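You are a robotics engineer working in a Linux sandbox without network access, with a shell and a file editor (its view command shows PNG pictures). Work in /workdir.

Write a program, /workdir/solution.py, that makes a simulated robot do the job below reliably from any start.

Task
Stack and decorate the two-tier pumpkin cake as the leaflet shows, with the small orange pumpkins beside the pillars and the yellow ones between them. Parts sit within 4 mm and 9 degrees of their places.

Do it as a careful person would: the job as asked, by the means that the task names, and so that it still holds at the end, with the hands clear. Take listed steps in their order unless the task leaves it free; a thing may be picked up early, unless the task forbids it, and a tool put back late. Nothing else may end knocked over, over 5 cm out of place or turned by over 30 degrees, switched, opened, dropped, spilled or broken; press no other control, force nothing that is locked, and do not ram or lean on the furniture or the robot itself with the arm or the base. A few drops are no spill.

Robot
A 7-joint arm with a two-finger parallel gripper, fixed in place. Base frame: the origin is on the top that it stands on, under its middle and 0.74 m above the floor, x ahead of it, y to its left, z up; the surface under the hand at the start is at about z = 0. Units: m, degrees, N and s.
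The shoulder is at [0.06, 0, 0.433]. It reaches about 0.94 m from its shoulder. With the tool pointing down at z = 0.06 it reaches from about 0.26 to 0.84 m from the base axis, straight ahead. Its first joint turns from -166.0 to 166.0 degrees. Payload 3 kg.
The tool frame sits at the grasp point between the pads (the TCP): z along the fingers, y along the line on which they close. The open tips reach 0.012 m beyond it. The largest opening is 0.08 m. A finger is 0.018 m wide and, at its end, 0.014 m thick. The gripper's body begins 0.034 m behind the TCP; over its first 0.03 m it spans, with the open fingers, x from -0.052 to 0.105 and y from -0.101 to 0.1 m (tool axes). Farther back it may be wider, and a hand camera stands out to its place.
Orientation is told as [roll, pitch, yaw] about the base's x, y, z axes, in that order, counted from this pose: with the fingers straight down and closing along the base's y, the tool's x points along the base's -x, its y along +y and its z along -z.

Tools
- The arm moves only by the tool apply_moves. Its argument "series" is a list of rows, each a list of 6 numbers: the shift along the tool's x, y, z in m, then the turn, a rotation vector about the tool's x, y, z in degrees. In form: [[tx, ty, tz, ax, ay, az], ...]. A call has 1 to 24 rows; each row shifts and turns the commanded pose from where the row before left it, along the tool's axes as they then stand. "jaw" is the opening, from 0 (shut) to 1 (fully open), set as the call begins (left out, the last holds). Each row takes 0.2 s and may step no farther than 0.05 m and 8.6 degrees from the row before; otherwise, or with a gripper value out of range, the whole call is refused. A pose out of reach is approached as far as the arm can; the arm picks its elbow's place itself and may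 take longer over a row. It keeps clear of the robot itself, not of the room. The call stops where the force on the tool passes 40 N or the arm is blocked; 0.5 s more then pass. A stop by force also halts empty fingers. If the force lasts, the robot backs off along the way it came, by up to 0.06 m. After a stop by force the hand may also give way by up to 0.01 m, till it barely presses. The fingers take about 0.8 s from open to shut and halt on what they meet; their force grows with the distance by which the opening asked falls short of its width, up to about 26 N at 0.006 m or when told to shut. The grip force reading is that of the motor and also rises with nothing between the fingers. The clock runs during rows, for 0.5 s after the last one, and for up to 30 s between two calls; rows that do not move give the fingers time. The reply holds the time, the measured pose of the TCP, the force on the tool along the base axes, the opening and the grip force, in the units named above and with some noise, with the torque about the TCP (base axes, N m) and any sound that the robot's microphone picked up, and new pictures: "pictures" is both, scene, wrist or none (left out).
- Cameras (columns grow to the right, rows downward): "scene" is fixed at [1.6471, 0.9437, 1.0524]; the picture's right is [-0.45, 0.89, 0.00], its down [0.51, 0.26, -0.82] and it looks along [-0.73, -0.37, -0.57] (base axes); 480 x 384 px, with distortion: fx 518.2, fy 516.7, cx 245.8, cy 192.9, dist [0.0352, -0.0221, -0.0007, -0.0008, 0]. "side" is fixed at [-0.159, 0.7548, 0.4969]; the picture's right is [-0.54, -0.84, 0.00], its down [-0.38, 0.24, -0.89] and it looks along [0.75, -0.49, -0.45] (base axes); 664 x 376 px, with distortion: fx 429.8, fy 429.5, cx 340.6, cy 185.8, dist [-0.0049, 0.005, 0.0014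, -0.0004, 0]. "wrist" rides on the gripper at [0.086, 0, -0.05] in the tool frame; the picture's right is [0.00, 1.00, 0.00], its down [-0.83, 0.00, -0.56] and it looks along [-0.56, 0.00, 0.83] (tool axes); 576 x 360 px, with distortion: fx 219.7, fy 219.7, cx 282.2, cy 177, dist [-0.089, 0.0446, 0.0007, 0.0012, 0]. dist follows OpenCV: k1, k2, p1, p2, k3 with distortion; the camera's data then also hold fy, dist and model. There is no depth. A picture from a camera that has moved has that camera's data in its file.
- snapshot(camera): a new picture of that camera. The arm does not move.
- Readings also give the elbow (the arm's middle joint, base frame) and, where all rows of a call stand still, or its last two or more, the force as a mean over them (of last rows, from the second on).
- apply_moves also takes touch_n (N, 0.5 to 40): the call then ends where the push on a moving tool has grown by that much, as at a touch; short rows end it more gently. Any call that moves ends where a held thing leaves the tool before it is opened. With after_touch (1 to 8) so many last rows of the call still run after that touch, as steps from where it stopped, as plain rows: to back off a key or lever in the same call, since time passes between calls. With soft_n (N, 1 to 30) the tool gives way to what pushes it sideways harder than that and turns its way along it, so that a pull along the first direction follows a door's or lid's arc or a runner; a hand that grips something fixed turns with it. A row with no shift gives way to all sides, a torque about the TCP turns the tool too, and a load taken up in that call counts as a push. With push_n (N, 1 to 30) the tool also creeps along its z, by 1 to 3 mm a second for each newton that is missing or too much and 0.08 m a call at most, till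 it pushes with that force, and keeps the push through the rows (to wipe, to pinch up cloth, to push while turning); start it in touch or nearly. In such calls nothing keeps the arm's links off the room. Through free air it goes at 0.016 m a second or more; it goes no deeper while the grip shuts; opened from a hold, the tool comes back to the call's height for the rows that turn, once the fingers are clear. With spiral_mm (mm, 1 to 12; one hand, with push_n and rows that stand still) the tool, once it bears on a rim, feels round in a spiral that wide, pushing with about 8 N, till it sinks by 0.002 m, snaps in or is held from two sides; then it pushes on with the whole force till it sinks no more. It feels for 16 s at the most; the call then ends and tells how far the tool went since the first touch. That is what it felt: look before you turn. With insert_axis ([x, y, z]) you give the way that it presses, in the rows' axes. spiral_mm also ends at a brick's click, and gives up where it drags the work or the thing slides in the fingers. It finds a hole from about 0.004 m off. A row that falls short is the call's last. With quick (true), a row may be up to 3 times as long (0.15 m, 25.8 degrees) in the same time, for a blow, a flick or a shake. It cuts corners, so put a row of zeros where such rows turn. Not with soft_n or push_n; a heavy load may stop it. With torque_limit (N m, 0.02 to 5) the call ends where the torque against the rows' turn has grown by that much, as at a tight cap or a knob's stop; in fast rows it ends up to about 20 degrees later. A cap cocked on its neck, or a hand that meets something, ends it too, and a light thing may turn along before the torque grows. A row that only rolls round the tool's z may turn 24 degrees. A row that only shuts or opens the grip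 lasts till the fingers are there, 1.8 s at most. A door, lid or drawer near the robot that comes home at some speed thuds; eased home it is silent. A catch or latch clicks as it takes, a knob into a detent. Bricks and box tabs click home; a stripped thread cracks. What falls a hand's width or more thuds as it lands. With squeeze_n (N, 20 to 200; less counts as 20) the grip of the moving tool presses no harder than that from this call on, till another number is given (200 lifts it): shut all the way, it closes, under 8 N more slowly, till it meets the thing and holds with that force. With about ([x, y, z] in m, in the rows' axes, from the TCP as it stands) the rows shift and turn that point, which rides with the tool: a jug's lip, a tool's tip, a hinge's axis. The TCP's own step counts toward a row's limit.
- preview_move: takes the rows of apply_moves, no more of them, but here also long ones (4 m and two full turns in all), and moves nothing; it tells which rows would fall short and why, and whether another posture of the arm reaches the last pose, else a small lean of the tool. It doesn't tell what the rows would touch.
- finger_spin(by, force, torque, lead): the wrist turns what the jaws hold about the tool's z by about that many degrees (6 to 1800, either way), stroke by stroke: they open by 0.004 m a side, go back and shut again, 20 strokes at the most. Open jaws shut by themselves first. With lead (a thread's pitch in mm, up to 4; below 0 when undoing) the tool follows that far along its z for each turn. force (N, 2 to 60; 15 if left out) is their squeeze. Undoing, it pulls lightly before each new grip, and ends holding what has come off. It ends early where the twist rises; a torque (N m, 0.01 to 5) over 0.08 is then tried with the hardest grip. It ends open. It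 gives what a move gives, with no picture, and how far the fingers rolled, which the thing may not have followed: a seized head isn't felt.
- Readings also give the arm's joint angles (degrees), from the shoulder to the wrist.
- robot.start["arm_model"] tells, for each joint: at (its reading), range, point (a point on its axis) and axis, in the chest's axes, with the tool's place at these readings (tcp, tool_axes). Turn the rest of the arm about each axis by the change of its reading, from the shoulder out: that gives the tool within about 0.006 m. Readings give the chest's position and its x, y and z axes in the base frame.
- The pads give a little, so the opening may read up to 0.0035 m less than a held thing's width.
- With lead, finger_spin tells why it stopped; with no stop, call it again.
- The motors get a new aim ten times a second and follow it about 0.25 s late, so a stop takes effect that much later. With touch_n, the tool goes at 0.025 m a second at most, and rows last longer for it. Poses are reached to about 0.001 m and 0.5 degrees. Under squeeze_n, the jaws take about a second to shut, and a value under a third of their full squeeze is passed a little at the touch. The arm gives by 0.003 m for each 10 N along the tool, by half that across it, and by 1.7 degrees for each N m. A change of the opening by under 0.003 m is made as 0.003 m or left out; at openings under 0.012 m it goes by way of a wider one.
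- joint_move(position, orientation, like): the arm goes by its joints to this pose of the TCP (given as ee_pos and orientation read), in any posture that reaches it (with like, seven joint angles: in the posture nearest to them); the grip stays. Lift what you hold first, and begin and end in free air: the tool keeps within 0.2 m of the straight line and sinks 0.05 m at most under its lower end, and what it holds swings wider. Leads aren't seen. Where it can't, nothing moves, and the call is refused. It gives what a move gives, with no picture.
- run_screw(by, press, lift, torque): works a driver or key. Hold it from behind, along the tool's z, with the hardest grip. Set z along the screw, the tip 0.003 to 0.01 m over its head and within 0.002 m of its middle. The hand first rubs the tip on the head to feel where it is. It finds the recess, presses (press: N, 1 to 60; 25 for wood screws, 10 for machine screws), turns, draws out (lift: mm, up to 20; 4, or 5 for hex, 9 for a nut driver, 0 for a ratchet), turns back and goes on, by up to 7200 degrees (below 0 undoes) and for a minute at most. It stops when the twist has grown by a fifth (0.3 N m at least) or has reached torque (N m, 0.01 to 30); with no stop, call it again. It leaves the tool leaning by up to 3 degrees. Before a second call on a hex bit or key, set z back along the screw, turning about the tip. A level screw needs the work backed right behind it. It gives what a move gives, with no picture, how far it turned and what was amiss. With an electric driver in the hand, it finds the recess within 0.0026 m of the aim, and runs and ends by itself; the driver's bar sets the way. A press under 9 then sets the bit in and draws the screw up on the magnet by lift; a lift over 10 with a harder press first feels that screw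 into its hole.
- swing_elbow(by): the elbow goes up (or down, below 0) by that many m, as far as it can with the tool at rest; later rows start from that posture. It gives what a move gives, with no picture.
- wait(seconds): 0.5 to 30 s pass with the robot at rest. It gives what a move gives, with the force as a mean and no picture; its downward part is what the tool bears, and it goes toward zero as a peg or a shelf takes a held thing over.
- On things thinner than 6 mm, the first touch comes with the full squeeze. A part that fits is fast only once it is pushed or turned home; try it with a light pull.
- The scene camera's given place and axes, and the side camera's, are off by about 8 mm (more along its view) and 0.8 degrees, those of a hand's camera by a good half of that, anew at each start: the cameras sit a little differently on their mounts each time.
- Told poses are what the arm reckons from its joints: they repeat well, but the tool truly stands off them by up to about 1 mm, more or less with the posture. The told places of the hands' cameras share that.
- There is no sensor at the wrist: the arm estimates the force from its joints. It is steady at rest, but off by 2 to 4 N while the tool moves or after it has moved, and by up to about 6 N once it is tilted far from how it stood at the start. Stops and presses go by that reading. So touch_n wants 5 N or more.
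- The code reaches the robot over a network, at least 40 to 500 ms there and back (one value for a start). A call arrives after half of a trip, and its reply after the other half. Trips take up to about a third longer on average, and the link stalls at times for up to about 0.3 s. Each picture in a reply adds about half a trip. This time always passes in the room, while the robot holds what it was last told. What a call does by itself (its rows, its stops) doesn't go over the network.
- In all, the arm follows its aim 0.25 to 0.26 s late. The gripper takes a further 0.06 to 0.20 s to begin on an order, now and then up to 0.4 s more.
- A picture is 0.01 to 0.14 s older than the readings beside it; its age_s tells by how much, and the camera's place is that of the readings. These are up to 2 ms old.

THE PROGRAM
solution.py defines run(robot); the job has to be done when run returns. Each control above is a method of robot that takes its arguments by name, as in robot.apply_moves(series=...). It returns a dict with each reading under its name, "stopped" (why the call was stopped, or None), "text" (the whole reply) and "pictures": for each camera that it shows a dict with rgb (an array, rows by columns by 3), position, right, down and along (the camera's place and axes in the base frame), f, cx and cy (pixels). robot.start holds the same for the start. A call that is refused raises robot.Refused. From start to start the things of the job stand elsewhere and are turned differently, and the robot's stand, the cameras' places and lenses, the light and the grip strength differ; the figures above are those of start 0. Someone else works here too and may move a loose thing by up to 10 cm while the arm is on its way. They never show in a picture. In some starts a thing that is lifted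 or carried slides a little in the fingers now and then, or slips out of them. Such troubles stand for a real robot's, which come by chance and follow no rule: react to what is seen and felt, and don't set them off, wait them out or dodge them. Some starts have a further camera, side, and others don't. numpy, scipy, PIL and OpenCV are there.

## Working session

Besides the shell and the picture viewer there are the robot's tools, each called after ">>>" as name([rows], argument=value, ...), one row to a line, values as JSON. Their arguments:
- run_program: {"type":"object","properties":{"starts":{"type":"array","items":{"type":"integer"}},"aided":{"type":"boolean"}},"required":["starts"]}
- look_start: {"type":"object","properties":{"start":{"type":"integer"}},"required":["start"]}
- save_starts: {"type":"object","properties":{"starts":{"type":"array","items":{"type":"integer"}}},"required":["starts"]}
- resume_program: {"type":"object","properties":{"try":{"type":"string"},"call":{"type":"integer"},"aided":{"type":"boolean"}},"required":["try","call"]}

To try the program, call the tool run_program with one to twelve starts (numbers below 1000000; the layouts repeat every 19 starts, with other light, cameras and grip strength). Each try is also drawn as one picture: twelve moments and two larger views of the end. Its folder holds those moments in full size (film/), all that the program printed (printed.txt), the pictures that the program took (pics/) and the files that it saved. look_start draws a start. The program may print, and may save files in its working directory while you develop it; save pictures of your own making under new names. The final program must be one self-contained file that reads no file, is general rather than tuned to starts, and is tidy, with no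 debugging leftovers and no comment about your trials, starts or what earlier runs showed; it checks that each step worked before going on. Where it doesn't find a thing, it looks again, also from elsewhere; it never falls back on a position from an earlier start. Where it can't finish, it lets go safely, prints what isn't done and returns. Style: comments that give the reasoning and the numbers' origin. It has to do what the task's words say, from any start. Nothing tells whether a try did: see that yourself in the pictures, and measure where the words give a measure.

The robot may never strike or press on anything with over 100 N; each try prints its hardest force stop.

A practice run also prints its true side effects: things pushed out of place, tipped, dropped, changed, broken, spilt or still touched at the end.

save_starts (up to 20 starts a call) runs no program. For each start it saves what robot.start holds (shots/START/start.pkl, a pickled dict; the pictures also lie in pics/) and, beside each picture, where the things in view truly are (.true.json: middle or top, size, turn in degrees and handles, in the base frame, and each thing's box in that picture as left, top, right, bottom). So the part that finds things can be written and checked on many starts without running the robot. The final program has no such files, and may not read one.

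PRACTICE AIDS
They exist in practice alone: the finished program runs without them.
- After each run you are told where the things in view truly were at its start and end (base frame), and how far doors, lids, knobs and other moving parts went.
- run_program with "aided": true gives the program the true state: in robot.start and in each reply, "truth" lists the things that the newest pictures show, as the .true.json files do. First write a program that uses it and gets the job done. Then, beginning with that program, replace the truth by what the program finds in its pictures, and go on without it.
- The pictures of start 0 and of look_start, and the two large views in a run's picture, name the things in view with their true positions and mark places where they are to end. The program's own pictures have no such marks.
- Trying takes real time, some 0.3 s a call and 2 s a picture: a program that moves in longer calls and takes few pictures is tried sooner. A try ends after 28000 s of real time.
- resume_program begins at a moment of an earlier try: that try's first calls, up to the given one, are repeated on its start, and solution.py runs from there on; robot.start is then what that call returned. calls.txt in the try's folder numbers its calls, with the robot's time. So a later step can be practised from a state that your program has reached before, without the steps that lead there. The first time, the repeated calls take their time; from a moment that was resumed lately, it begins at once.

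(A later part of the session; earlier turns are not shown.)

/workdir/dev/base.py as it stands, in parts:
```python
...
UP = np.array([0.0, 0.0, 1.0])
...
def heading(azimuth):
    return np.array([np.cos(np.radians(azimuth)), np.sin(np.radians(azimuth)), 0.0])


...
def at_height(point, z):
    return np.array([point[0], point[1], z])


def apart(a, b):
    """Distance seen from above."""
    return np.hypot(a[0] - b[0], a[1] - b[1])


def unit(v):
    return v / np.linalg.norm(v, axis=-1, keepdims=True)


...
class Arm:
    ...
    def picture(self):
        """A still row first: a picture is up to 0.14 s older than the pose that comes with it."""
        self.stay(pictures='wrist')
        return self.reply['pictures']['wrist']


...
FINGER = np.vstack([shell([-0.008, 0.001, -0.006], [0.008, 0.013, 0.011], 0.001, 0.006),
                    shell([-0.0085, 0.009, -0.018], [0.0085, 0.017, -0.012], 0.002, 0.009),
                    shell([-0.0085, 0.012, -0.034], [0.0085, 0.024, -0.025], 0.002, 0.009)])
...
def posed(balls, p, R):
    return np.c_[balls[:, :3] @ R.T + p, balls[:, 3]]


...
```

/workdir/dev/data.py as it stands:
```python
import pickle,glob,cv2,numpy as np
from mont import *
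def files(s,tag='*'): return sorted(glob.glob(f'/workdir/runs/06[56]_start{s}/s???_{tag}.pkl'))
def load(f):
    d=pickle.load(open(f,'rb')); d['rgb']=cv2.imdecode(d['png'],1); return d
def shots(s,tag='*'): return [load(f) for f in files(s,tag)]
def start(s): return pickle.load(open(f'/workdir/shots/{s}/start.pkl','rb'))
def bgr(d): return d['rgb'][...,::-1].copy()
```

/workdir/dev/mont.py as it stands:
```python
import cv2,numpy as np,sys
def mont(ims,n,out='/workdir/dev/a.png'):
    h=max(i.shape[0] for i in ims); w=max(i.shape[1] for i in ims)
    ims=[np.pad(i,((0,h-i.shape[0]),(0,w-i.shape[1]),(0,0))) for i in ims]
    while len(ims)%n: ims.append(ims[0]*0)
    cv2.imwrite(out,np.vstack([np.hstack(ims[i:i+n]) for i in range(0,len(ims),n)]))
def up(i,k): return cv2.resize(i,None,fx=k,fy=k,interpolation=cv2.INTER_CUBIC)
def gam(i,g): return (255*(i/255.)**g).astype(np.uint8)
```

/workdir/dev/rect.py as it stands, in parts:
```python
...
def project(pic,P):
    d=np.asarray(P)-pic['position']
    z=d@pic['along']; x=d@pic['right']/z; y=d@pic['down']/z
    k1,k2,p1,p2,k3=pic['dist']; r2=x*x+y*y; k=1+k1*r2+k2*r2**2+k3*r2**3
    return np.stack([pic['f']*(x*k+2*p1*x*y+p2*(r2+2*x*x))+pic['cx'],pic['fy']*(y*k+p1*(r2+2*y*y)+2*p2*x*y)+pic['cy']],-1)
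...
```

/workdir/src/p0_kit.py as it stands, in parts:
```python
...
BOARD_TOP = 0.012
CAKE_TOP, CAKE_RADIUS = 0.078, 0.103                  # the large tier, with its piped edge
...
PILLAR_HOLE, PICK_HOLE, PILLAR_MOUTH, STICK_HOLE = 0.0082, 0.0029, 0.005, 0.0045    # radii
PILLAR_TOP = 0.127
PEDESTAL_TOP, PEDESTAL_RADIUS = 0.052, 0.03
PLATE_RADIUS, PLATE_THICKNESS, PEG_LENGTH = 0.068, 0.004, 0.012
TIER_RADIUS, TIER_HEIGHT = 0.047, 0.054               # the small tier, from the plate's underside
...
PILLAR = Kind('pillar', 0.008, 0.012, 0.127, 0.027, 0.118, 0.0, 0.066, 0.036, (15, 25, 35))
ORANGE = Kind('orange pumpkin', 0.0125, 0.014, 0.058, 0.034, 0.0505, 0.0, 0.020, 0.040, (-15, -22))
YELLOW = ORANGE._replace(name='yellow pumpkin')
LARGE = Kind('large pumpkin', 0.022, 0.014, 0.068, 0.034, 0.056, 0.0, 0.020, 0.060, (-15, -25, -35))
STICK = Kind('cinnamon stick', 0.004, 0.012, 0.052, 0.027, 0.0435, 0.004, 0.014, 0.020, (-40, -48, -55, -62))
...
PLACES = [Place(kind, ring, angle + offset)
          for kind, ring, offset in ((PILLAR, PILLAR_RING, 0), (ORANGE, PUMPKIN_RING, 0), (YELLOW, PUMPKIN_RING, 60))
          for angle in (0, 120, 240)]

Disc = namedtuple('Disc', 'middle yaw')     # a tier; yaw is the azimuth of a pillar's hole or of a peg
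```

View /workdir/dev/a.png

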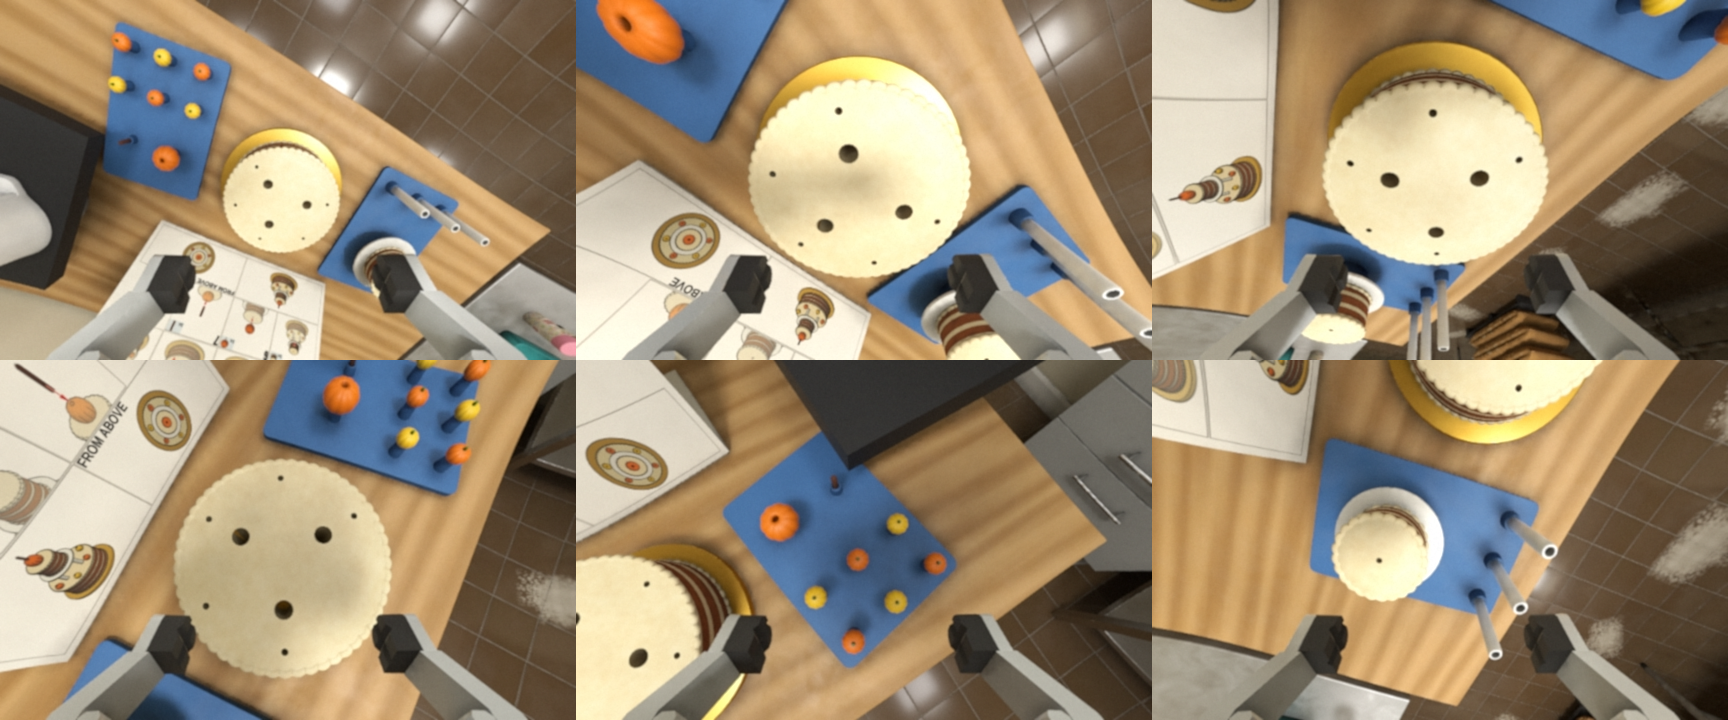

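```bash
cd /workdir/dev; python3 -c "
from data import *
S=shots(3); print([(i,s['tag']) for i,s in enumerate(S) if i>59])
def crop(i): return bgr(S[i])[60:360,130:440]
mont([crop(i) for i in (7,9,10,11,12, 25,27,28,29,30, 67,69,70,71,72, 73,75,76,77,78)],5)"
```

```text
[(60, 'done'), (61, 'pretier'), (62, 'tier1'), (63, 'tierup'), (64, 'tierover'), (65, 'tierlow'), (66, 'tierdone'), (67, 'prepick'), (68, 'shut'), (69, 'lifted'), (70, 'preset'), (71, 'over'), (72, 'done'), (73, 'prepick'), (74, 'shut'), (75, 'lifted'), (76, 'preset'), (77, 'over'), (78, 'done'), (79, 'final')]
```

View /workdir/dev/a.png

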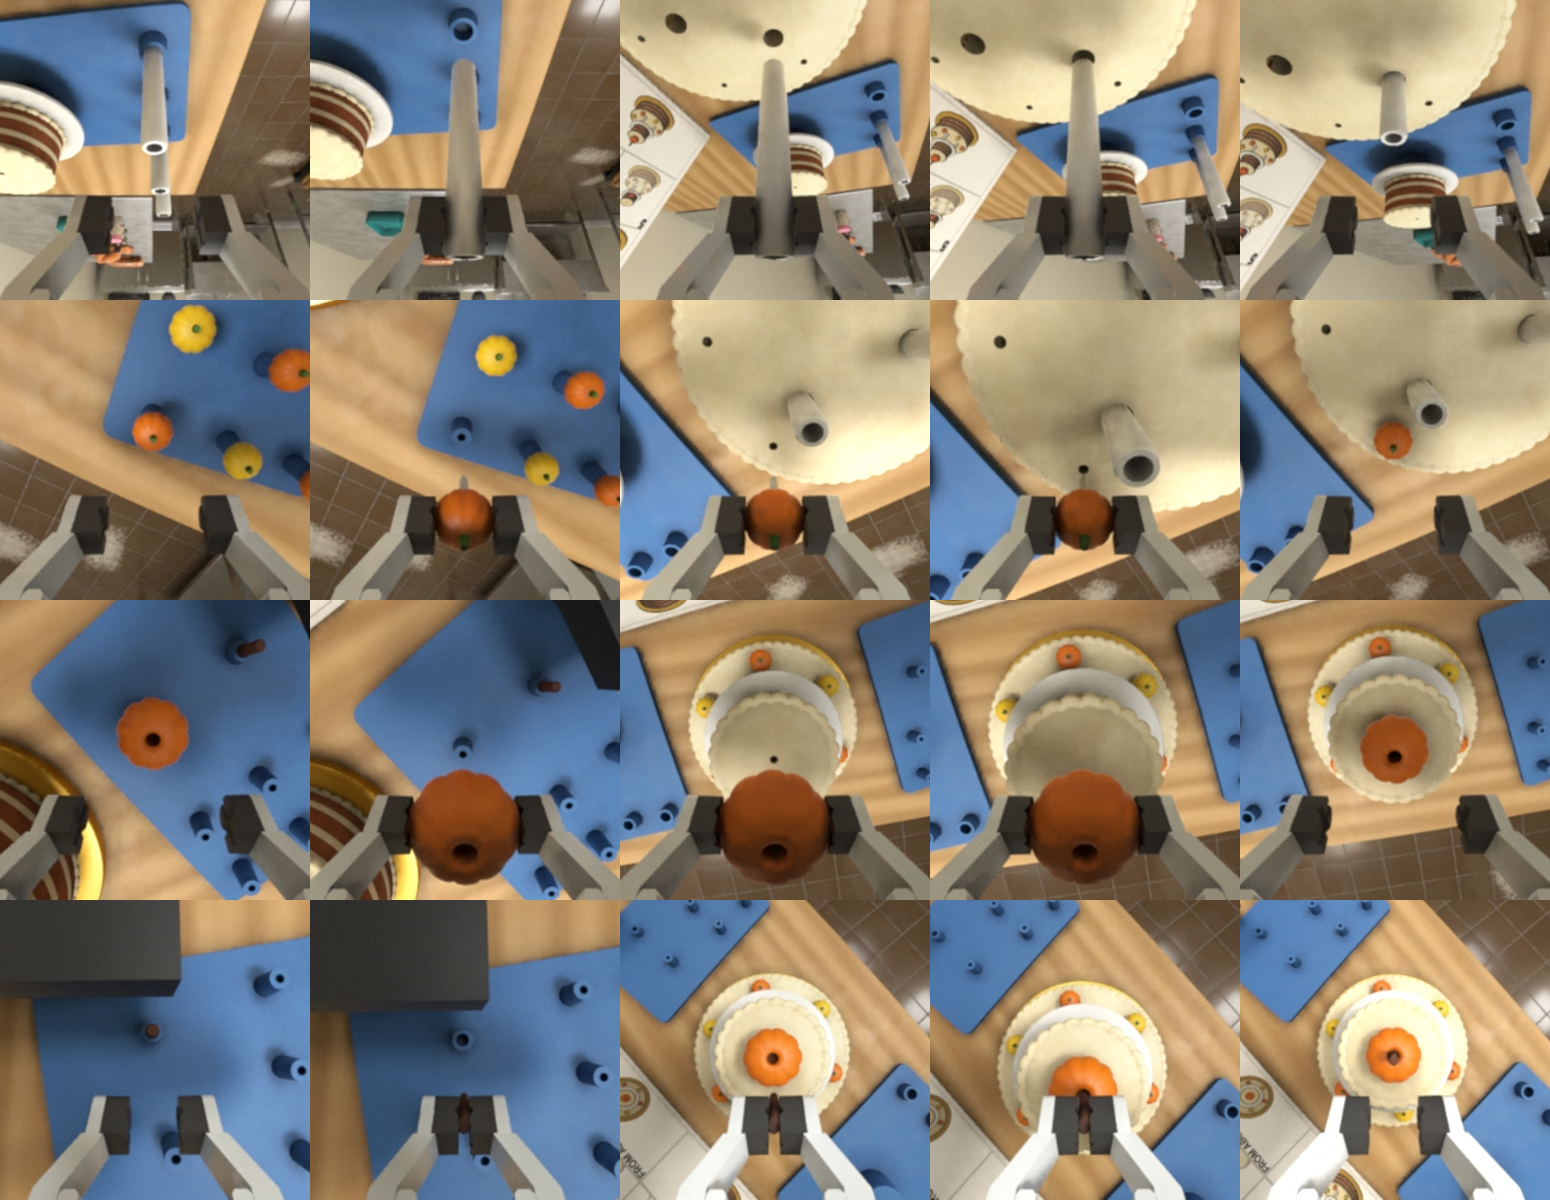

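```bash
cd /workdir/dev; python3 -c "
from data import *
S=shots(3)
a=[bgr(S[i])[:,90:480] for i in (61,63,64,66)]
b=[bgr(start(s)['pictures']['scene'])[20:380,45:435] for s in (1,4,7,12)]
mont(a+b,4)"
```

```text
(no output)
```

View /workdir/dev/a.png

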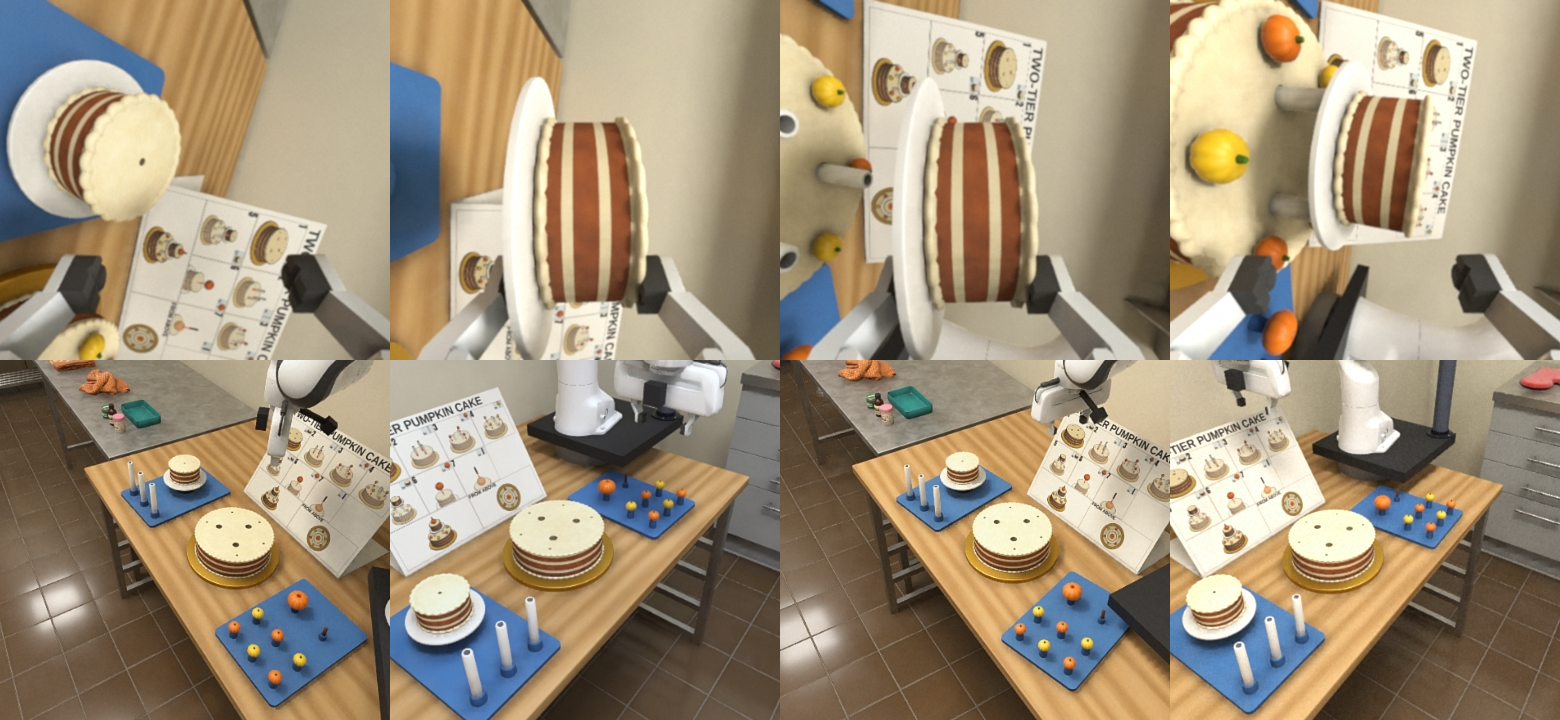

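```bash
cd /workdir/dev; cat > t.py <<'E'
from data import *
N={'pillar':('cake pillar',.115),'orange pumpkin':('small sugar pumpkin',.044),'yellow pumpkin':('small sugar pumpkin',.044),'large pumpkin':('large sugar pumpkin',.054),'cinnamon stick':('cinnamon stick',.04)}
st={}
for s in range(13):
    for f in files(s,'over'):
        d=pickle.load(open(f,'rb')); n,L=N[d['kind']]; m=d['ee_pos']+d['R']@(d['tip']+d['axis']*L/2)
        c=[t for t in d['truth'] if t['name']==n]
        if not c: continue
        t=min(c,key=lambda t:np.linalg.norm(t['centre']-m)); e=(t['centre']-m)*1e3; y=d['R'][:,1]; x=np.cross(y,[0,0,1])
        r=(e@x,e@y,e[2],t['tilt']); st.setdefault(n,[]).append(r)
        if abs(r[0])>1.6 or abs(r[1])>1.6 or abs(r[2])>1.8 or r[3]>2: print(s,f[-12:-9],n,np.round(r,1))
for n,v in st.items(): v=np.array(v); print(n,np.round(np.median(v,0),1),np.round(v.std(0),1))
E
python3 t.py; grep -h -B1 -A1 'probe 2\|probe -2' ../runs/066*/printed.txt | cut -c1-120; grep -h sunk ../runs/066_start[12]/printed.txt | cut -c1-130 | head -24 | awk '{printf "%s | ", $0}' | tr -s ' '
```

```text
1 035 small sugar pumpkin [-0.2  0.2  0.1  3. ]
1 041 small sugar pumpkin [ 0.4  0.4 -3.1  0. ]
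2 059 small sugar pumpkin [-0.5  0.1 -3.1  0. ]
11 011 cake pillar [ 1.6  0.2 -0.4  0. ]
cake pillar [ 0.2  0.1 -0.3  0. ] [0.6 0.4 0.4 0. ]
small sugar pumpkin [ 0.1 -0.1  0.1  0. ] [0.6 0.4 0.6 0.6]
large sugar pumpkin [ 0.2 -0.1  0.1  0. ] [0.6 0.3 0.5 0.4]
cinnamon stick [-0.1 -0.3 -0.2  0. ] [0.7 0.3 0.3 0.7]
   CHANGE large sugar pumpkin [0.466, 0.256, 0.215] -170.0 -> [0.466, 0.256, 0.202] -170.0 0 t 458.7
   probe 2 0 ['-0.9/0.2', '-0.7/0.1', '0.2/0.7', '-1.1/-0.2', '-0.6/0.3']
   sunk None [ 2.2 -0.2 -2.2] -19.5
 sunk None [ 0.6 -1.7 -0.7] -65.2 | sunk None [-1.1 -1. 0.1] -64.8 | sunk None [ 1.4 -0.7 0.4] -65.4 | sunk None [ 2. -0.1 0.5] -18.3 | sunk None [ 0.2 -0.9 -1.3] -18.9 | sunk None [0.7 0.1 0.6] -19.1 | sunk None [ 1.4 -0.7 -0.6] -18.8 | sunk None [-1.1 -0.9 0.3] -18.5 | sunk None [ 1.3 -0.5 -2.7] -19.3 | sunk None [1.5 0.4 0.5] -18.6 | sunk None [-1.2 -1.3 3.1] -65.2 | sunk None [-1. -1.8 -1.5] -65.2 | sunk None [ 0.6 -1.6 -2.4] -64.8 | sunk None [ 0.9 -1.6 2.4] -19.5 | sunk None [-0.5 -1.3 1.4] -18.9 | sunk None [-1.3 -1.1 2.3] -18.3 | sunk None [-0.1 -2.4 0.8] -19.5 | sunk None [ 0.9 -1.8 0.6] -19.1 | sunk None [ 1.3 -1. 0.9] -18.9 | sunk None [ 1.7 -2.2 -0.3] -18.8 | sunk None [ 2.2 -2.2 -1. ] -13.0 | 
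```

```bash
cd /workdir/dev; cat > t.py <<'E'
from data import *; from rect import project
st={}
def add(n,d,P):
    uv=project(d,np.array(P,float).reshape(-1,3)).round().astype(int); h,w,_=d['rgb'].shape
    ok=(uv[:,0]>0)&(uv[:,0]<w)&(uv[:,1]>0)&(uv[:,1]<min(h,245 if w==576 else h))
    if ok.any():
        c=np.median(d['rgb'][uv[ok,1],uv[ok,0]].astype(float),0); st.setdefault(n,[]).append((c.mean(),(c[0]-c[2])/(c[0]+c[2]),c[1]/c[0]))
a=np.linspace(0,6.28,20); ring=np.c_[np.cos(a),np.sin(a),0*a]
for s in range(13):
    S=[load(f) for f in files(s)[:7]+files(s,'prepick')+files(s,'preset')+files(s,'tierup')+files(s,'tierover')]
    for d in S:
        for t in d['truth']:
            c=np.array(t['centre']); n=t['name']; to=d['position']-c; to[2]=0; to/=np.linalg.norm(to)
            if n=='large cake tier' and d['tag'] in('calib','high','preset') and d.get('kind','pillar')[0] in 'poy':
                add('cream',d,c+[0,0,.039]+ring*.062)
                if d['tag']=='high': add('wood',d,c*[1,1,0]+ring*.14)
            if n=='small sugar pumpkin' and d['tag'] in('deco','prepick') and c[2]<.05 and np.linalg.norm(c-d['position'])<.3:
                add('small',d,c+[0,0,.012]+ring*.007); add('blue',d,c*[1,1,0]+[0,0,.012]+ring*.025)
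            if n=='cake pillar' and d['tag'] in('board',): add('pillar',d,[c+[0,0,z] for z in(-.02,0,.02)]); add('mouth',d,c+[0,0,.0575]); add('mouthring',d,c+[0,0,.0575]+ring*.0065)
            if n=='small cake tier' and d['tag']=='board': add('plate',d,c+[0,0,-.017]+to*.06)
            if n=='small cake tier' and d['tag'] in('tierup','tierover'): add('sponge',d,c+(d['position']-c)/np.linalg.norm(d['position']-c)*.04+d['R'][:,1]*.008)
            if n=='cinnamon stick' and d.get('kind')==n and d['tag']=='prepick': add('stick',d,c+[0,0,.02]+ring*.002)
            if n=='cake leaflet' and d['tag']=='high': add('paper',d,c+ring*.05)
v=np.array(st.pop('small')); st['orange']=v[v[:,2]<.6]; st['yellow']=v[v[:,2]>=.6]
for n,v in st.items(): v=np.array(v); print(n.ljust(10),len(v),*[np.round(np.percentile(v[:,i],[2,50,98]),2 if i else 0) for i in range(3)])
E
python3 t.py
```

```text
cream      182 [140. 208. 245.] [0.06 0.15 0.2 ] [0.87 0.93 1.  ]
wood       13 [137. 155. 172.] [0.27 0.29 0.35] [0.74 0.8  0.82]
blue       337 [ 66.  93. 126.] [-0.35 -0.29 -0.17] [1.23 1.36 1.47]
pillar     29 [100. 137. 183.] [-0.02  0.05  0.14] [0.88 0.95 1.02]
mouth      17 [ 67. 144. 252.] [0.01 0.04 0.11] [0.92 0.96 1.01]
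mouthring  22 [ 45. 154. 205.] [0.05 0.12 0.31] [0.78 0.9  0.97]
plate      13 [154. 185. 223.] [0.03 0.05 0.09] [0.91 0.96 0.98]
stick      13 [24. 48. 71.] [-0.28  0.19  0.3 ] [0.64 0.71 1.28]
sponge     25 [ 72.  96. 209.] [0.17 0.51 0.58] [0.52 0.56 0.91]
paper      1 [210. 210. 210.] [0.06 0.06 0.06] [0.94 0.94 0.94]
orange     80 [ 68. 102. 136.] [0.48 0.68 0.75] [0.48 0.51 0.58]
yellow     225 [ 80. 123. 165.] [-0.02  0.62  0.72] [0.73 0.8  1.09]
```

```bash
cd /workdir; cat > src/p3_see.py <<'E'


# ------------------------------------------------------------------------------------ seeing

def ramp(x, low, high):
    return np.clip((x - low) / (high - low), 0, 1)


def circle(radius, z, count=12):
    a = np.linspace(0, 2 * np.pi, count, endpoint=False)
    return np.c_[radius * np.cos(a), radius * np.sin(a), np.full(count, z)]


class View:
    """A picture as maps of colour and shade, blank where `hidden` (groups of balls) is in the way.

    Colours are judged by warmth, (R - B) / (R + B), which doesn't change with the light's
    strength: blue boards -0.3, white 0.05, icing 0.15, wood 0.3, sponge 0.5, sugar pumpkins 0.65.
    """

    def __init__(self, picture, mount=np.zeros(6), hidden=()):
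        self.told = np.array(picture['position']), np.array([picture[k] for k in ('right', 'down', 'along')]).T
        self.focal, self.centre = np.array([picture['f'], picture['fy']]), np.array([picture['cx'], picture['cy']])
        self.distortion = np.array(picture['dist'], float)
        self.remount(mount)
        rgb = cv2.GaussianBlur(picture['rgb'].astype(np.float32), (0, 0), 0.6) + 2
        for balls in hidden:
            corners = (balls[:, None, :3] + balls[:, None, 3:] * np.vstack([self.axes.T, -self.axes.T])).reshape(-1, 3)
            outline = self.pixels(corners)
            outline = cv2.convexHull(outline[np.isfinite(outline[:, 0])].astype(np.int32))
            cv2.fillConvexPoly(rgb, outline, (np.nan,) * 3)
        red, green, blue = np.moveaxis(rgb, 2, 0)
        grey, warmth = rgb.mean(axis=2), (red - blue) / (red + blue)
        neutral = ramp(warmth, -0.12, -0.04) * ramp(warmth, 0.28, 0.21)
        self.maps = {
            'blue': ramp(warmth, -0.05, -0.15), 'warm': ramp(warmth, 0.02, 0.14),
            'vivid': ramp(warmth, 0.40, 0.50), 'neutral': neutral,
            'pale': neutral * ramp(grey / np.nanpercentile(grey, 85), 0.5, 0.7),
            'red': ramp(green / red, 0.72, 0.60),               # orange 0.5, sponge 0.55, yellow 0.8
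            'shade': -np.log(grey) / 0.5,                       # a hole is at least 0.5 darker in the log
            # Linear in the picture's values, so that a blurred edge stays in its place.
            'gloom': -grey, 'sugar': 0.6 * red - blue * 1.4, 'cinnamon': red - blue, 'sponge': red * 0.7 - green}

    def remount(self, mount):
        """`mount`: how far the camera sits off its told place and axes (rad), in its own axes."""
        origin, axes = self.told
        self.origin, self.axes = origin + axes @ mount[:3], axes @ Rotation.from_rotvec(mount[3:]).as_matrix()

    def pixels(self, points):
        """Column and row; NaN behind the camera and far outside the lens's field."""
        local = (np.asarray(points) - self.origin) @ self.axes
        depth = np.where(local[..., 2] > 0.4 * np.linalg.norm(local, axis=-1), local[..., 2], np.nan)
        x, y = local[..., 0] / depth, local[..., 1] / depth
        k1, k2, p1, p2, k3 = self.distortion
        rr = x * x + y * y
        k = 1 + rr * (k1 + rr * (k2 + rr * k3))
        return np.stack([x * k + 2 * p1 * x * y + p2 * (rr + 2 * x * x),
                         y * k + p1 * (rr + 2 * y * y) + 2 * p2 * x * y], axis=-1) * self.focal + self.centre

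    def read(self, name, pixels):
        pixels = np.nan_to_num(pixels, nan=-9.0)
        return map_coordinates(self.maps[name], [pixels[..., 1], pixels[..., 0]], order=1, cval=np.nan)


# A pattern is a list of terms (map, inner points, outer points or None): the map is to be higher by 1
# on the inner points. A point is (x, y, z) from the thing's foot, and then, for the outlines of round
# things, an offset (level, upward) across the line of sight.

def across(z, radius, count=10):
    """Points on a circle that faces the camera."""
    return np.c_[np.zeros((count, 2)), np.full(count, z), circle(radius, 0, count)[:, :2]]


def along(heights, offsets=(0.0,)):
    """Points on an upright line, or to both sides of it."""
    return np.array([[0, 0, z, s, 0] for z in heights for s in offsets])


def match(view, pattern, poses):
    """How well the pattern fits at each pose (x, y, yaw), from 0 to 1: the product of its terms."""
    scores = np.ones(len(poses))

    def mean(name, points, poses):
        c, s = np.cos(np.radians(poses[:, 2:])), np.sin(np.radians(poses[:, 2:]))
        x, y, z = points[:, :3].T
        world = np.stack([poses[:, :1] + c * x - s * y, poses[:, 1:2] + s * x + c * y, z + 0 * c], axis=-1)
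        if points.shape[1] == 5:
            sight = unit(world - view.origin)
            level = unit(np.cross(sight, UP) + 1e-9)
            world = world + points[:, 3:4] * level + points[:, 4:5] * np.cross(level, sight)
        values = view.read(name, view.pixels(world))
        seen = np.isfinite(values).sum(axis=1)
        return np.where(seen >= 0.3 * len(points), np.nansum(values, axis=1) / seen.clip(1), np.nan)

    for name, inner, outer in pattern:
        alive = np.flatnonzero(scores > 0.05)
        for some in np.array_split(alive, len(alive) // 4000 + 1):
            contrast = mean(name, inner, poses[some]) - (0 if outer is None else mean(name, outer, poses[some]))
            scores[some] *= np.nan_to_num(contrast).clip(0, 1.2)
    return scores


def grid(middle, reach, step, yaws=(0.0,)):
    ticks = np.arange(-round(reach / step), round(reach / step) + 1) * step
    return np.stack(np.meshgrid(middle[0] + ticks, middle[1] + ticks, yaws), axis=-1).reshape(-1, 3)


def search(view, pattern, poses, step, turn=0.0, least=0.25, spacing=0.03, count=1):
    """The best poses that lie `spacing` apart, each refined; a list of (place, yaw, score)."""
    scores, found = match(view, pattern, poses), []
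    while len(found) < count and len(scores) and scores.max() > 0.6 * least:
        pose = poses[scores.argmax()]
        scores[np.hypot(*(poses[:, :2] - pose[:2]).T) < spacing] = 0
        for fraction in (0.5, 0.25):
            near = grid(pose, 2 * fraction * step, fraction * step, pose[2] + np.unique(turn * fraction * np.arange(-2, 3)))
            fits = match(view, pattern, near)
            pose = near[fits > 0.98 * fits.max() - 1e-9].mean(axis=0)
        if fits.max() > least:
            found.append((at_height(pose, 0), pose[2], fits.max()))
    return sorted(found, key=lambda f: -f[2])


def fit_edges(view, name, outline, spreads, span):
    """Moves a model till its edges lie where the map falls most steeply outward.

    outline(x) gives pixels and outward normals for the offsets x, whose likely sizes are `spreads`.
    Returns x and the share of the edge points that found their edge, or (None, 0).
    """
    spreads = np.array(spreads)
    x = np.zeros(len(spreads))
    for span in (span, min(span, 3.0), 2.0):
        pixels, normals = outline(x)
        steps = np.arange(-span - 1.5, span + 1.6, 0.25)
        profiles = view.read(name, pixels[:, None] + steps[:, None] * normals[:, None])
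        seen = np.isfinite(profiles).all(axis=1)
        if seen.sum() < 0.4 * len(seen):
            return None, 0.0
        falls = -gaussian_filter1d(profiles[seen], 2, order=1)[:, 6:-6]
        peaks = falls.max(axis=1)
        top = (falls - 0.7 * peaks[:, None]).clip(0) * (np.abs(np.arange(falls.shape[1]) - falls.argmax(axis=1)[:, None]) < 8)
        offsets = top @ steps[6:-6] / (top.sum(axis=1) + 1e-9)
        clear = peaks > max(0.6, 0.2 * np.median(peaks))        # 0.6 a quarter pixel is twice the grain
        slopes = np.stack([((outline(x + 0.1 * s)[0] - pixels) * normals).sum(axis=1)[seen] / 0.1
                           for s in np.diag(spreads)], axis=1)
        change, tolerance = np.zeros(len(x)), span
        for _ in range(8):
            weights = clear / (1 + ((offsets - slopes @ change) / tolerance) ** 2) ** 2 / 0.5 ** 2
            change = np.linalg.solve(slopes.T * weights @ slopes + np.eye(len(x)),
                                     slopes.T * weights @ offsets - x / spreads)
            tolerance = max(1.0, 0.7 * tolerance)
        x = x + change * spreads
    return x, np.mean(clear & (np.abs(offsets - slopes @ change) < 1.2))


COMPASS = circle(1, 0, 28)[:, :2]


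def fit_body(view, name, cloud, moves, spread):
    """The outline of a convex body, which may be off by `spread` along each of the vectors `moves`.

    Returns the shift, or None if the picture doesn't show that outline there in about its size.
    """
    pixels = view.pixels(cloud)
    if not np.isfinite(pixels).all():
        return None
    extremes = cloud[(pixels @ COMPASS.T).argmax(axis=0)]
    size = np.ptp(pixels, axis=0).min() / 2
    scale = view.focal[0] / np.linalg.norm(cloud.mean(axis=0) - view.origin)
    x, share = fit_edges(view, name, lambda x: (view.pixels(extremes + x[1:] @ moves) + x[0] * COMPASS, COMPASS),
                         [1.0] + [spread] * len(moves), np.clip(spread * scale, 2.0, max(2.5, size)))
    return x[1:] @ moves if share > 0.65 and abs(x[0]) < 0.8 + 0.15 * size else None


LEVEL = np.eye(3)[:2]


def fit_hole(view, middle, radius, spread=0.002):
    """A dark round hole near `middle`, at that height."""
    shift = fit_body(view, 'gloom', middle + circle(radius, 0, 72), LEVEL, spread)
    return None if shift is None else middle + shift


def find_hole(view, middle, radius, reach):
    pattern = [('shade', circle(0.4 * radius, middle[2], 5), circle(radius + 0.0018, middle[2]))]
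    for place, _, _ in search(view, pattern, grid(middle, reach, radius / 2), radius / 2, least=0.4):
        return fit_hole(view, at_height(place, middle[2]), radius)
    return None


# ------------------------------------------------------------------------- finding the things

def belly(kind):
    """The height of a pumpkin's middle in its holder, and half its height without the stem."""
    top = kind.top - (0.004 if kind is not LARGE else 0.0)
    return (kind.holder + top) / 2, (top - kind.holder) / 2


def part_cloud(kind):
    """What gives a part's outline, as it stands in its holder, and the map that shows it."""
    if kind is PILLAR:
        return 'gloom', circle(PILLAR_MOUTH, kind.top, 72)
    if kind is STICK:
        return 'cinnamon', np.vstack([circle(kind.radius, z, 48) for z in (kind.holder, kind.top)])
    middle, half = belly(kind)
    return 'sugar', np.vstack([circle(kind.radius * np.cos(a), middle + half * np.sin(a), 48)
                               for a in np.linspace(-1.5, 1.5, 25)])


def part_pattern(kind):
    if kind is PILLAR:
        shaft = np.linspace(0.05, 0.11, 4)
        return [('shade', circle(0.002, kind.top, 4), circle(0.0065, kind.top, 8)),
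                ('neutral', along(shaft), None), ('blue', circle(0.016, kind.holder - 0.008, 8), None)]
    if kind is STICK:
        return [('warm', along((0.038, 0.044, 0.05), (-0.001, 0.001)), across(0.044, 0.011)),
                ('blue', along((0.035, 0.045), (-0.008, 0.008)), None)]
    middle = belly(kind)[0]
    return [('vivid', across(middle, 0.65 * kind.radius), across(middle, 1.3 * kind.radius))]


def find_parts(view, kind, poses, count, raised=0.0):
    """Upright parts of that shape, `raised` over their height in a holder; a list of (kind, place)."""
    pattern = [(name, *(None if p is None else p + raised * np.eye(p.shape[1])[2] for p in points))
               for name, *points in part_pattern(kind) if name != 'blue' or not raised]
    name, cloud = part_cloud(kind)
    found = []
    for place, _, _ in search(view, pattern, poses, 0.003, least=0.35, spacing=0.02, count=count + 3):
        shift = fit_body(view, name, cloud + place + raised * UP, LEVEL, 0.003)
        if shift is None or any(apart(place + shift, other) < 0.015 for _, other in found):
            continue
        if kind in (ORANGE, YELLOW):
            skin = view.pixels(place + shift + circle(0.008, belly(kind)[0] + raised + 0.005))
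            found.append((ORANGE if np.nanmedian(view.read('red', skin)) > 0.5 else YELLOW, place + shift))
        else:
            found.append((kind, place + shift))
    return found[:count]


def on_blue(view, poses):
    """The poses that have a blue board around them."""
    return poses[match(view, [('blue', circle(0.03, BOARD_TOP, 8), None)], poses) > 0.3]


CAKE_PATTERN = [('pale', np.vstack([circle(r, CAKE_TOP) for r in (0.06, 0.095)]), circle(0.122, CAKE_TOP, 24)),
                ('warm', circle(0.06, CAKE_TOP), None)]
TIER_PATTERN = [('pale', circle(0.03, PEDESTAL_TOP + TIER_HEIGHT, 8), None),
                ('pale', circle(0.061, PEDESTAL_TOP + PLATE_THICKNESS, 16), circle(0.08, PEDESTAL_TOP, 16)),
                ('blue', circle(0.09, 0.03, 16), None)]


def cake_marks(filled):
    """The dark round marks of the large tier: (place, height, radius) of empty holes and pillar mouths."""
    return [(p, PILLAR_TOP, PILLAR_MOUTH) if p in filled else (p, CAKE_TOP, PILLAR_HOLE if p.kind is PILLAR else PICK_HOLE)
            for p in PLACES if p.kind is PILLAR or p not in filled]


def sight_marks(view, cake, filled, spread=0.002):
    """Where the picture shows those marks: {place: point}."""
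    points = {place: fit_hole(view, at_height(cake.hole(place), z), radius, spread) for place, z, radius in cake_marks(filled)}
    return {place: point for place, point in points.items() if point is not None}


def find_cake(view, middle, filled):
    """The large tier by its marks, and by the pumpkins on it, within 15 mm of `middle`."""
    unturned = Disc(np.zeros(3), 0.0)
    marks = [(at_height(unturned.hole(place), z), radius) for place, z, radius in cake_marks(filled)]
    pattern = [('shade', np.vstack([p + circle(0.4 * r, 0, round(r / 0.0015)) for p, r in marks]),
                np.vstack([p + circle(r + 0.002, 0, round(r / 0.001)) for p, r in marks]))]
    pumpkins = [unturned.hole(place) + 0.01 * UP for place in filled if place.kind is not PILLAR]
    if pumpkins:
        pattern.append(('vivid', np.vstack([p + circle(0.006, 0, 4) for p in pumpkins]), None))
    for place, yaw, _ in search(view, pattern, grid(middle, 0.015, 0.003, np.arange(0, 360, 4)), 0.003, 4):
        cake = Disc(place, yaw)
        if len(sight_marks(view, cake, filled)) >= 3:
            return cake
    return None


def calibrate(views, cake, filled):
    """The camera's mount and the cake's pose that explain the marks in all views.

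    The mount is told to about 4 mm and 0.5 degrees; each told pose is off by about 0.4 mm on its own.
    """
    sightings = []
    for view, seen in zip(views, cake):
        marks = sight_marks(view, seen, filled)
        sightings.append((list(marks), [p[2] for p in marks.values()], view.pixels(list(marks.values()))))

    def errors(x):
        disc, parts = Disc(at_height(x[6:8], 0), x[8]), [x[:3] / 0.004, x[3:6] / 0.008, x[9:] / 0.0004]
        for view, (places, heights, pixels), own in zip(views, sightings, x[9:].reshape(-1, 3)):
            view.remount(x[:6])
            points = np.array([at_height(disc.hole(p), z) for p, z in zip(places, heights)])
            parts.append((view.pixels(points + own) - pixels).ravel() / 0.15)
        return np.concatenate(parts)

    x = np.r_[np.zeros(6), cake[0].middle[:2], cake[0].yaw, np.zeros(3 * len(views))]
    fit = least_squares(errors, x, x_scale=np.r_[[0.001] * 8, 0.3, [0.001] * 3 * len(views)], loss='soft_l1', f_scale=2)
    return fit.x[:6], Disc(at_height(fit.x[6:8], 0), fit.x[8]), np.sqrt(np.mean(fit.fun ** 2))
E
python3 - <<'E'
p='/workdir/src/p0_kit.py'; s=open(p).read()
s=s.replace("""Disc = namedtuple('Disc', 'middle yaw')     # a tier; yaw is the azimuth of a pillar's hole or of a peg
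""","""
class Disc(namedtuple('Disc', 'middle yaw')):
    \"\"\"A tier; yaw is the azimuth of a pillar's hole or of a peg.\"\"\"

    def hole(self, place):
        return at_height(self.middle + place.ring * heading(self.yaw + place.angle), CAKE_TOP)
""")
open(p,'w').write(s)
E
cat > dev/lib.py <<'E'
import sys,time,warnings
exec(''.join(open(f'/workdir/src/{n}.py').read() for n in ('p1_arm','p0_kit','p2_plan','p3_see','p4_job')))
from data import *
np.set_printoptions(suppress=True,precision=2,linewidth=200)
def fingers(d):
    f=np.vstack([FINGER,[[x,y,-0.046,0.003] for x in(-0.009,0.009) for y in (0.014,0.03)]])+[0,d['w']/2,0,0.0015]
    return [posed(f*[1,s,1,1],d['ee_pos'],d['R']) for s in (1,-1)]
def V(d,mount=np.zeros(6)): return View(d,mount,fingers(d) if 'w' in d else ())
def T(d,name): return [t for t in d['truth'] if t['name']==name]
E
cd dev; cat > t.py <<'E'
from lib import *
import json
for s in range(19):
    st=start(s); t0=time.time(); v=V(st['pictures']['scene'])
    r=search(v,CAKE_PATTERN,grid([0.3,0],0.75,0.02),0.02,least=0.1,spacing=0.1,count=3); r2=search(v,TIER_PATTERN,grid([0.3,0],0.75,0.015),0.015,least=0.05,spacing=0.1,count=2)
    print(s,[(np.round(p[:2],2).tolist(),round(float(q),2)) for p,_,q in r],[(np.round(p[:2],2).tolist(),round(float(q),2)) for p,_,q in r2],round(time.time()-t0,1))
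E
python3 t.py
```

```text
0 [([0.44, 0.22], 0.97), ([0.81, -0.38], 0.45), ([0.76, 0.16], 0.36)] [([0.74, 0.17], 0.54), ([0.75, 0.34], 0.07)] 0.4
1 [([0.5, -0.18], 0.93), ([0.68, -0.43], 0.42), ([0.84, 0.12], 0.35)] [([0.7, -0.42], 0.47), ([0.82, -0.3], 0.07)] 0.2
2 [([0.45, 0.25], 0.89), ([0.72, 0.23], 0.41), ([1.04, 0.36], 0.4)] [([0.72, 0.23], 0.45), ([0.73, 0.39], 0.07)] 0.2
3 [([0.47, 0.26], 0.71), ([0.68, -0.27], 0.34), ([-0.33, -0.04], 0.3)] [([0.74, 0.24], 0.54), ([0.76, 0.34], 0.1)] 0.6
4 [([0.45, 0.25], 0.45), ([0.72, 0.28], 0.24), ([0.52, 0.34], 0.21)] [([0.76, 0.25], 0.48)] 0.6
5 [([0.44, 0.26], 0.67), ([0.78, 0.7], 0.21), ([0.64, 0.02], 0.21)] [([0.77, 0.21], 0.56), ([0.8, 0.32], 0.09)] 0.6
6 [([0.48, 0.25], 0.65), ([0.7, 0.66], 0.32), ([-0.43, 0.15], 0.25)] [([0.76, 0.22], 0.9)] 0.8
7 [([0.48, 0.23], 0.55), ([0.8, 0.2], 0.37), ([0.91, -0.26], 0.3)] [([0.79, 0.21], 0.42), ([0.74, 0.31], 0.12)] 0.4
8 [([0.48, 0.25], 0.44), ([0.64, 0.03], 0.26), ([0.2, -0.42], 0.23)] [([0.74, 0.23], 0.55), ([0.77, 0.33], 0.07)] 0.6
9 [([0.44, -0.16], 0.65), ([0.14, -0.66], 0.45), ([0.61, -0.4], 0.27)] [([0.63, -0.38], 0.45), ([0.72, -0.38], 0.05)] 0.4
10 [([0.45, 0.24], 0.94), ([0.6, -0.36], 0.35), ([0.61, 0.02], 0.31)] [([0.74, 0.21], 0.61), ([0.8, 0.31], 0.08)] 0.3
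11 [([0.44, 0.24], 0.55), ([0.71, 0.52], 0.32), ([0.6, 0.0], 0.28)] [([0.77, 0.24], 1.0)] 0.5
12 [([0.68, -0.34], 0.44), ([0.48, 0.2], 0.33), ([-0.32, -0.02], 0.32)] [([0.78, 0.16], 0.44), ([0.81, 0.26], 0.09)] 0.3
13 [([0.47, 0.26], 0.63), ([0.68, -0.28], 0.38), ([-0.33, -0.06], 0.37)] [([0.72, 0.24], 0.43), ([0.76, 0.33], 0.21)] 0.3
14 [([0.46, 0.26], 0.84), ([0.58, -0.31], 0.35), ([0.86, 0.67], 0.34)] [([0.83, 0.25], 0.66)] 0.6
15 [([-0.31, -0.05], 0.67), ([0.68, 0.62], 0.46), ([0.66, -0.39], 0.44)] [([0.8, 0.17], 0.75), ([0.81, 0.28], 0.06)] 0.2
16 [([0.47, 0.24], 0.99), ([-0.03, -0.06], 0.35), ([0.58, 0.02], 0.35)] [([0.76, 0.23], 0.66), ([0.78, 0.33], 0.09)] 0.2
17 [([0.46, 0.21], 0.98), ([0.68, -0.38], 0.44), ([0.59, 0.0], 0.38)] [([0.81, 0.19], 0.6), ([0.8, 0.3], 0.08)] 0.3
18 [([0.46, 0.26], 0.92), ([-0.15, -0.74], 0.51), ([0.74, 0.7], 0.41)] [([0.75, 0.23], 0.61), ([0.78, 0.33], 0.08)] 0.3
```

```bash
cd /workdir/dev; cat > t.py <<'E'
from lib import *
import json
for s in range(19):
    st=start(s); pic=st['pictures']['scene']; v=V(pic); rgb=pic['rgb'].astype(float)
    tr=json.load(open(glob.glob(f'../shots/{s}/pics/*scene*.true.json')[0])); tr=tr if isinstance(tr,list) else tr['things']
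    t=[x for x in tr if x['name']=='large cake tier']
    if not t: print(s,'none'); continue
    k=[k for k in t[0] if 'box' in k][0]; l,tp,r,b=map(int,t[0][k]); h=b-tp; w=r-l
    c=np.median(rgb[tp+h//8:tp+h//2,l+w//4:r-w//4].reshape(-1,3),0); W=(rgb[...,0]-rgb[...,2])/(rgb[...,0]+rgb[...,2]+1)
    near=np.s_[max(0,tp-h):b+h,max(0,l-w):r+w]; ww=W[near]; g=rgb[near].mean(2)
    print(s,c,round((c[0]-c[2])/(c[0]+c[2]),2),'wood',np.median(ww[(ww>.22)&(g>90)]).round(2),'blue',np.median(ww[ww<-.1]).round(2),'p85',np.percentile(rgb.mean(2),85).round())
E
python3 t.py
```

```text
0 [248. 227. 177.] 0.17 wood 0.36 blue -0.32 p85 152.0
1 [247. 235. 188.] 0.14 wood 0.35 blue -0.34 p85 168.0
2 [255. 243. 196.] 0.13 wood 0.38 blue -0.31 p85 184.0
3 [249. 235. 194.] 0.12 wood 0.34 blue -0.34 p85 192.0
4 [236. 231. 199.] 0.09 wood 0.29 blue -0.39 p85 207.0
5 [234. 228. 191.] 0.1 wood 0.3 blue -0.38 p85 201.0
6 [248. 241. 204.] 0.1 wood 0.32 blue -0.35 p85 192.0
7 [250. 247. 211.] 0.08 wood 0.34 blue -0.32 p85 185.0
8 [246. 244. 213.] 0.07 wood 0.32 blue -0.33 p85 212.0
9 none
10 [244. 230. 185.] 0.14 wood 0.33 blue -0.36 p85 174.0
11 [255. 250. 212.] 0.09 wood 0.31 blue -0.34 p85 189.0
12 [255. 255. 222.] 0.07 wood 0.33 blue -0.35 p85 197.0
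13 [255. 244. 204.] 0.11 wood 0.33 blue -0.36 p85 197.0
14 [227. 215. 177.] 0.12 wood 0.32 blue -0.36 p85 176.0
15 [255. 255. 233.] 0.05 wood 0.36 blue -0.3 p85 228.0
16 [253. 233. 177.] 0.18 wood 0.37 blue -0.31 p85 196.0
17 [253. 233. 187.] 0.15 wood 0.37 blue -0.32 p85 169.0
18 [255. 244. 193.] 0.14 wood 0.38 blue -0.3 p85 188.0
```

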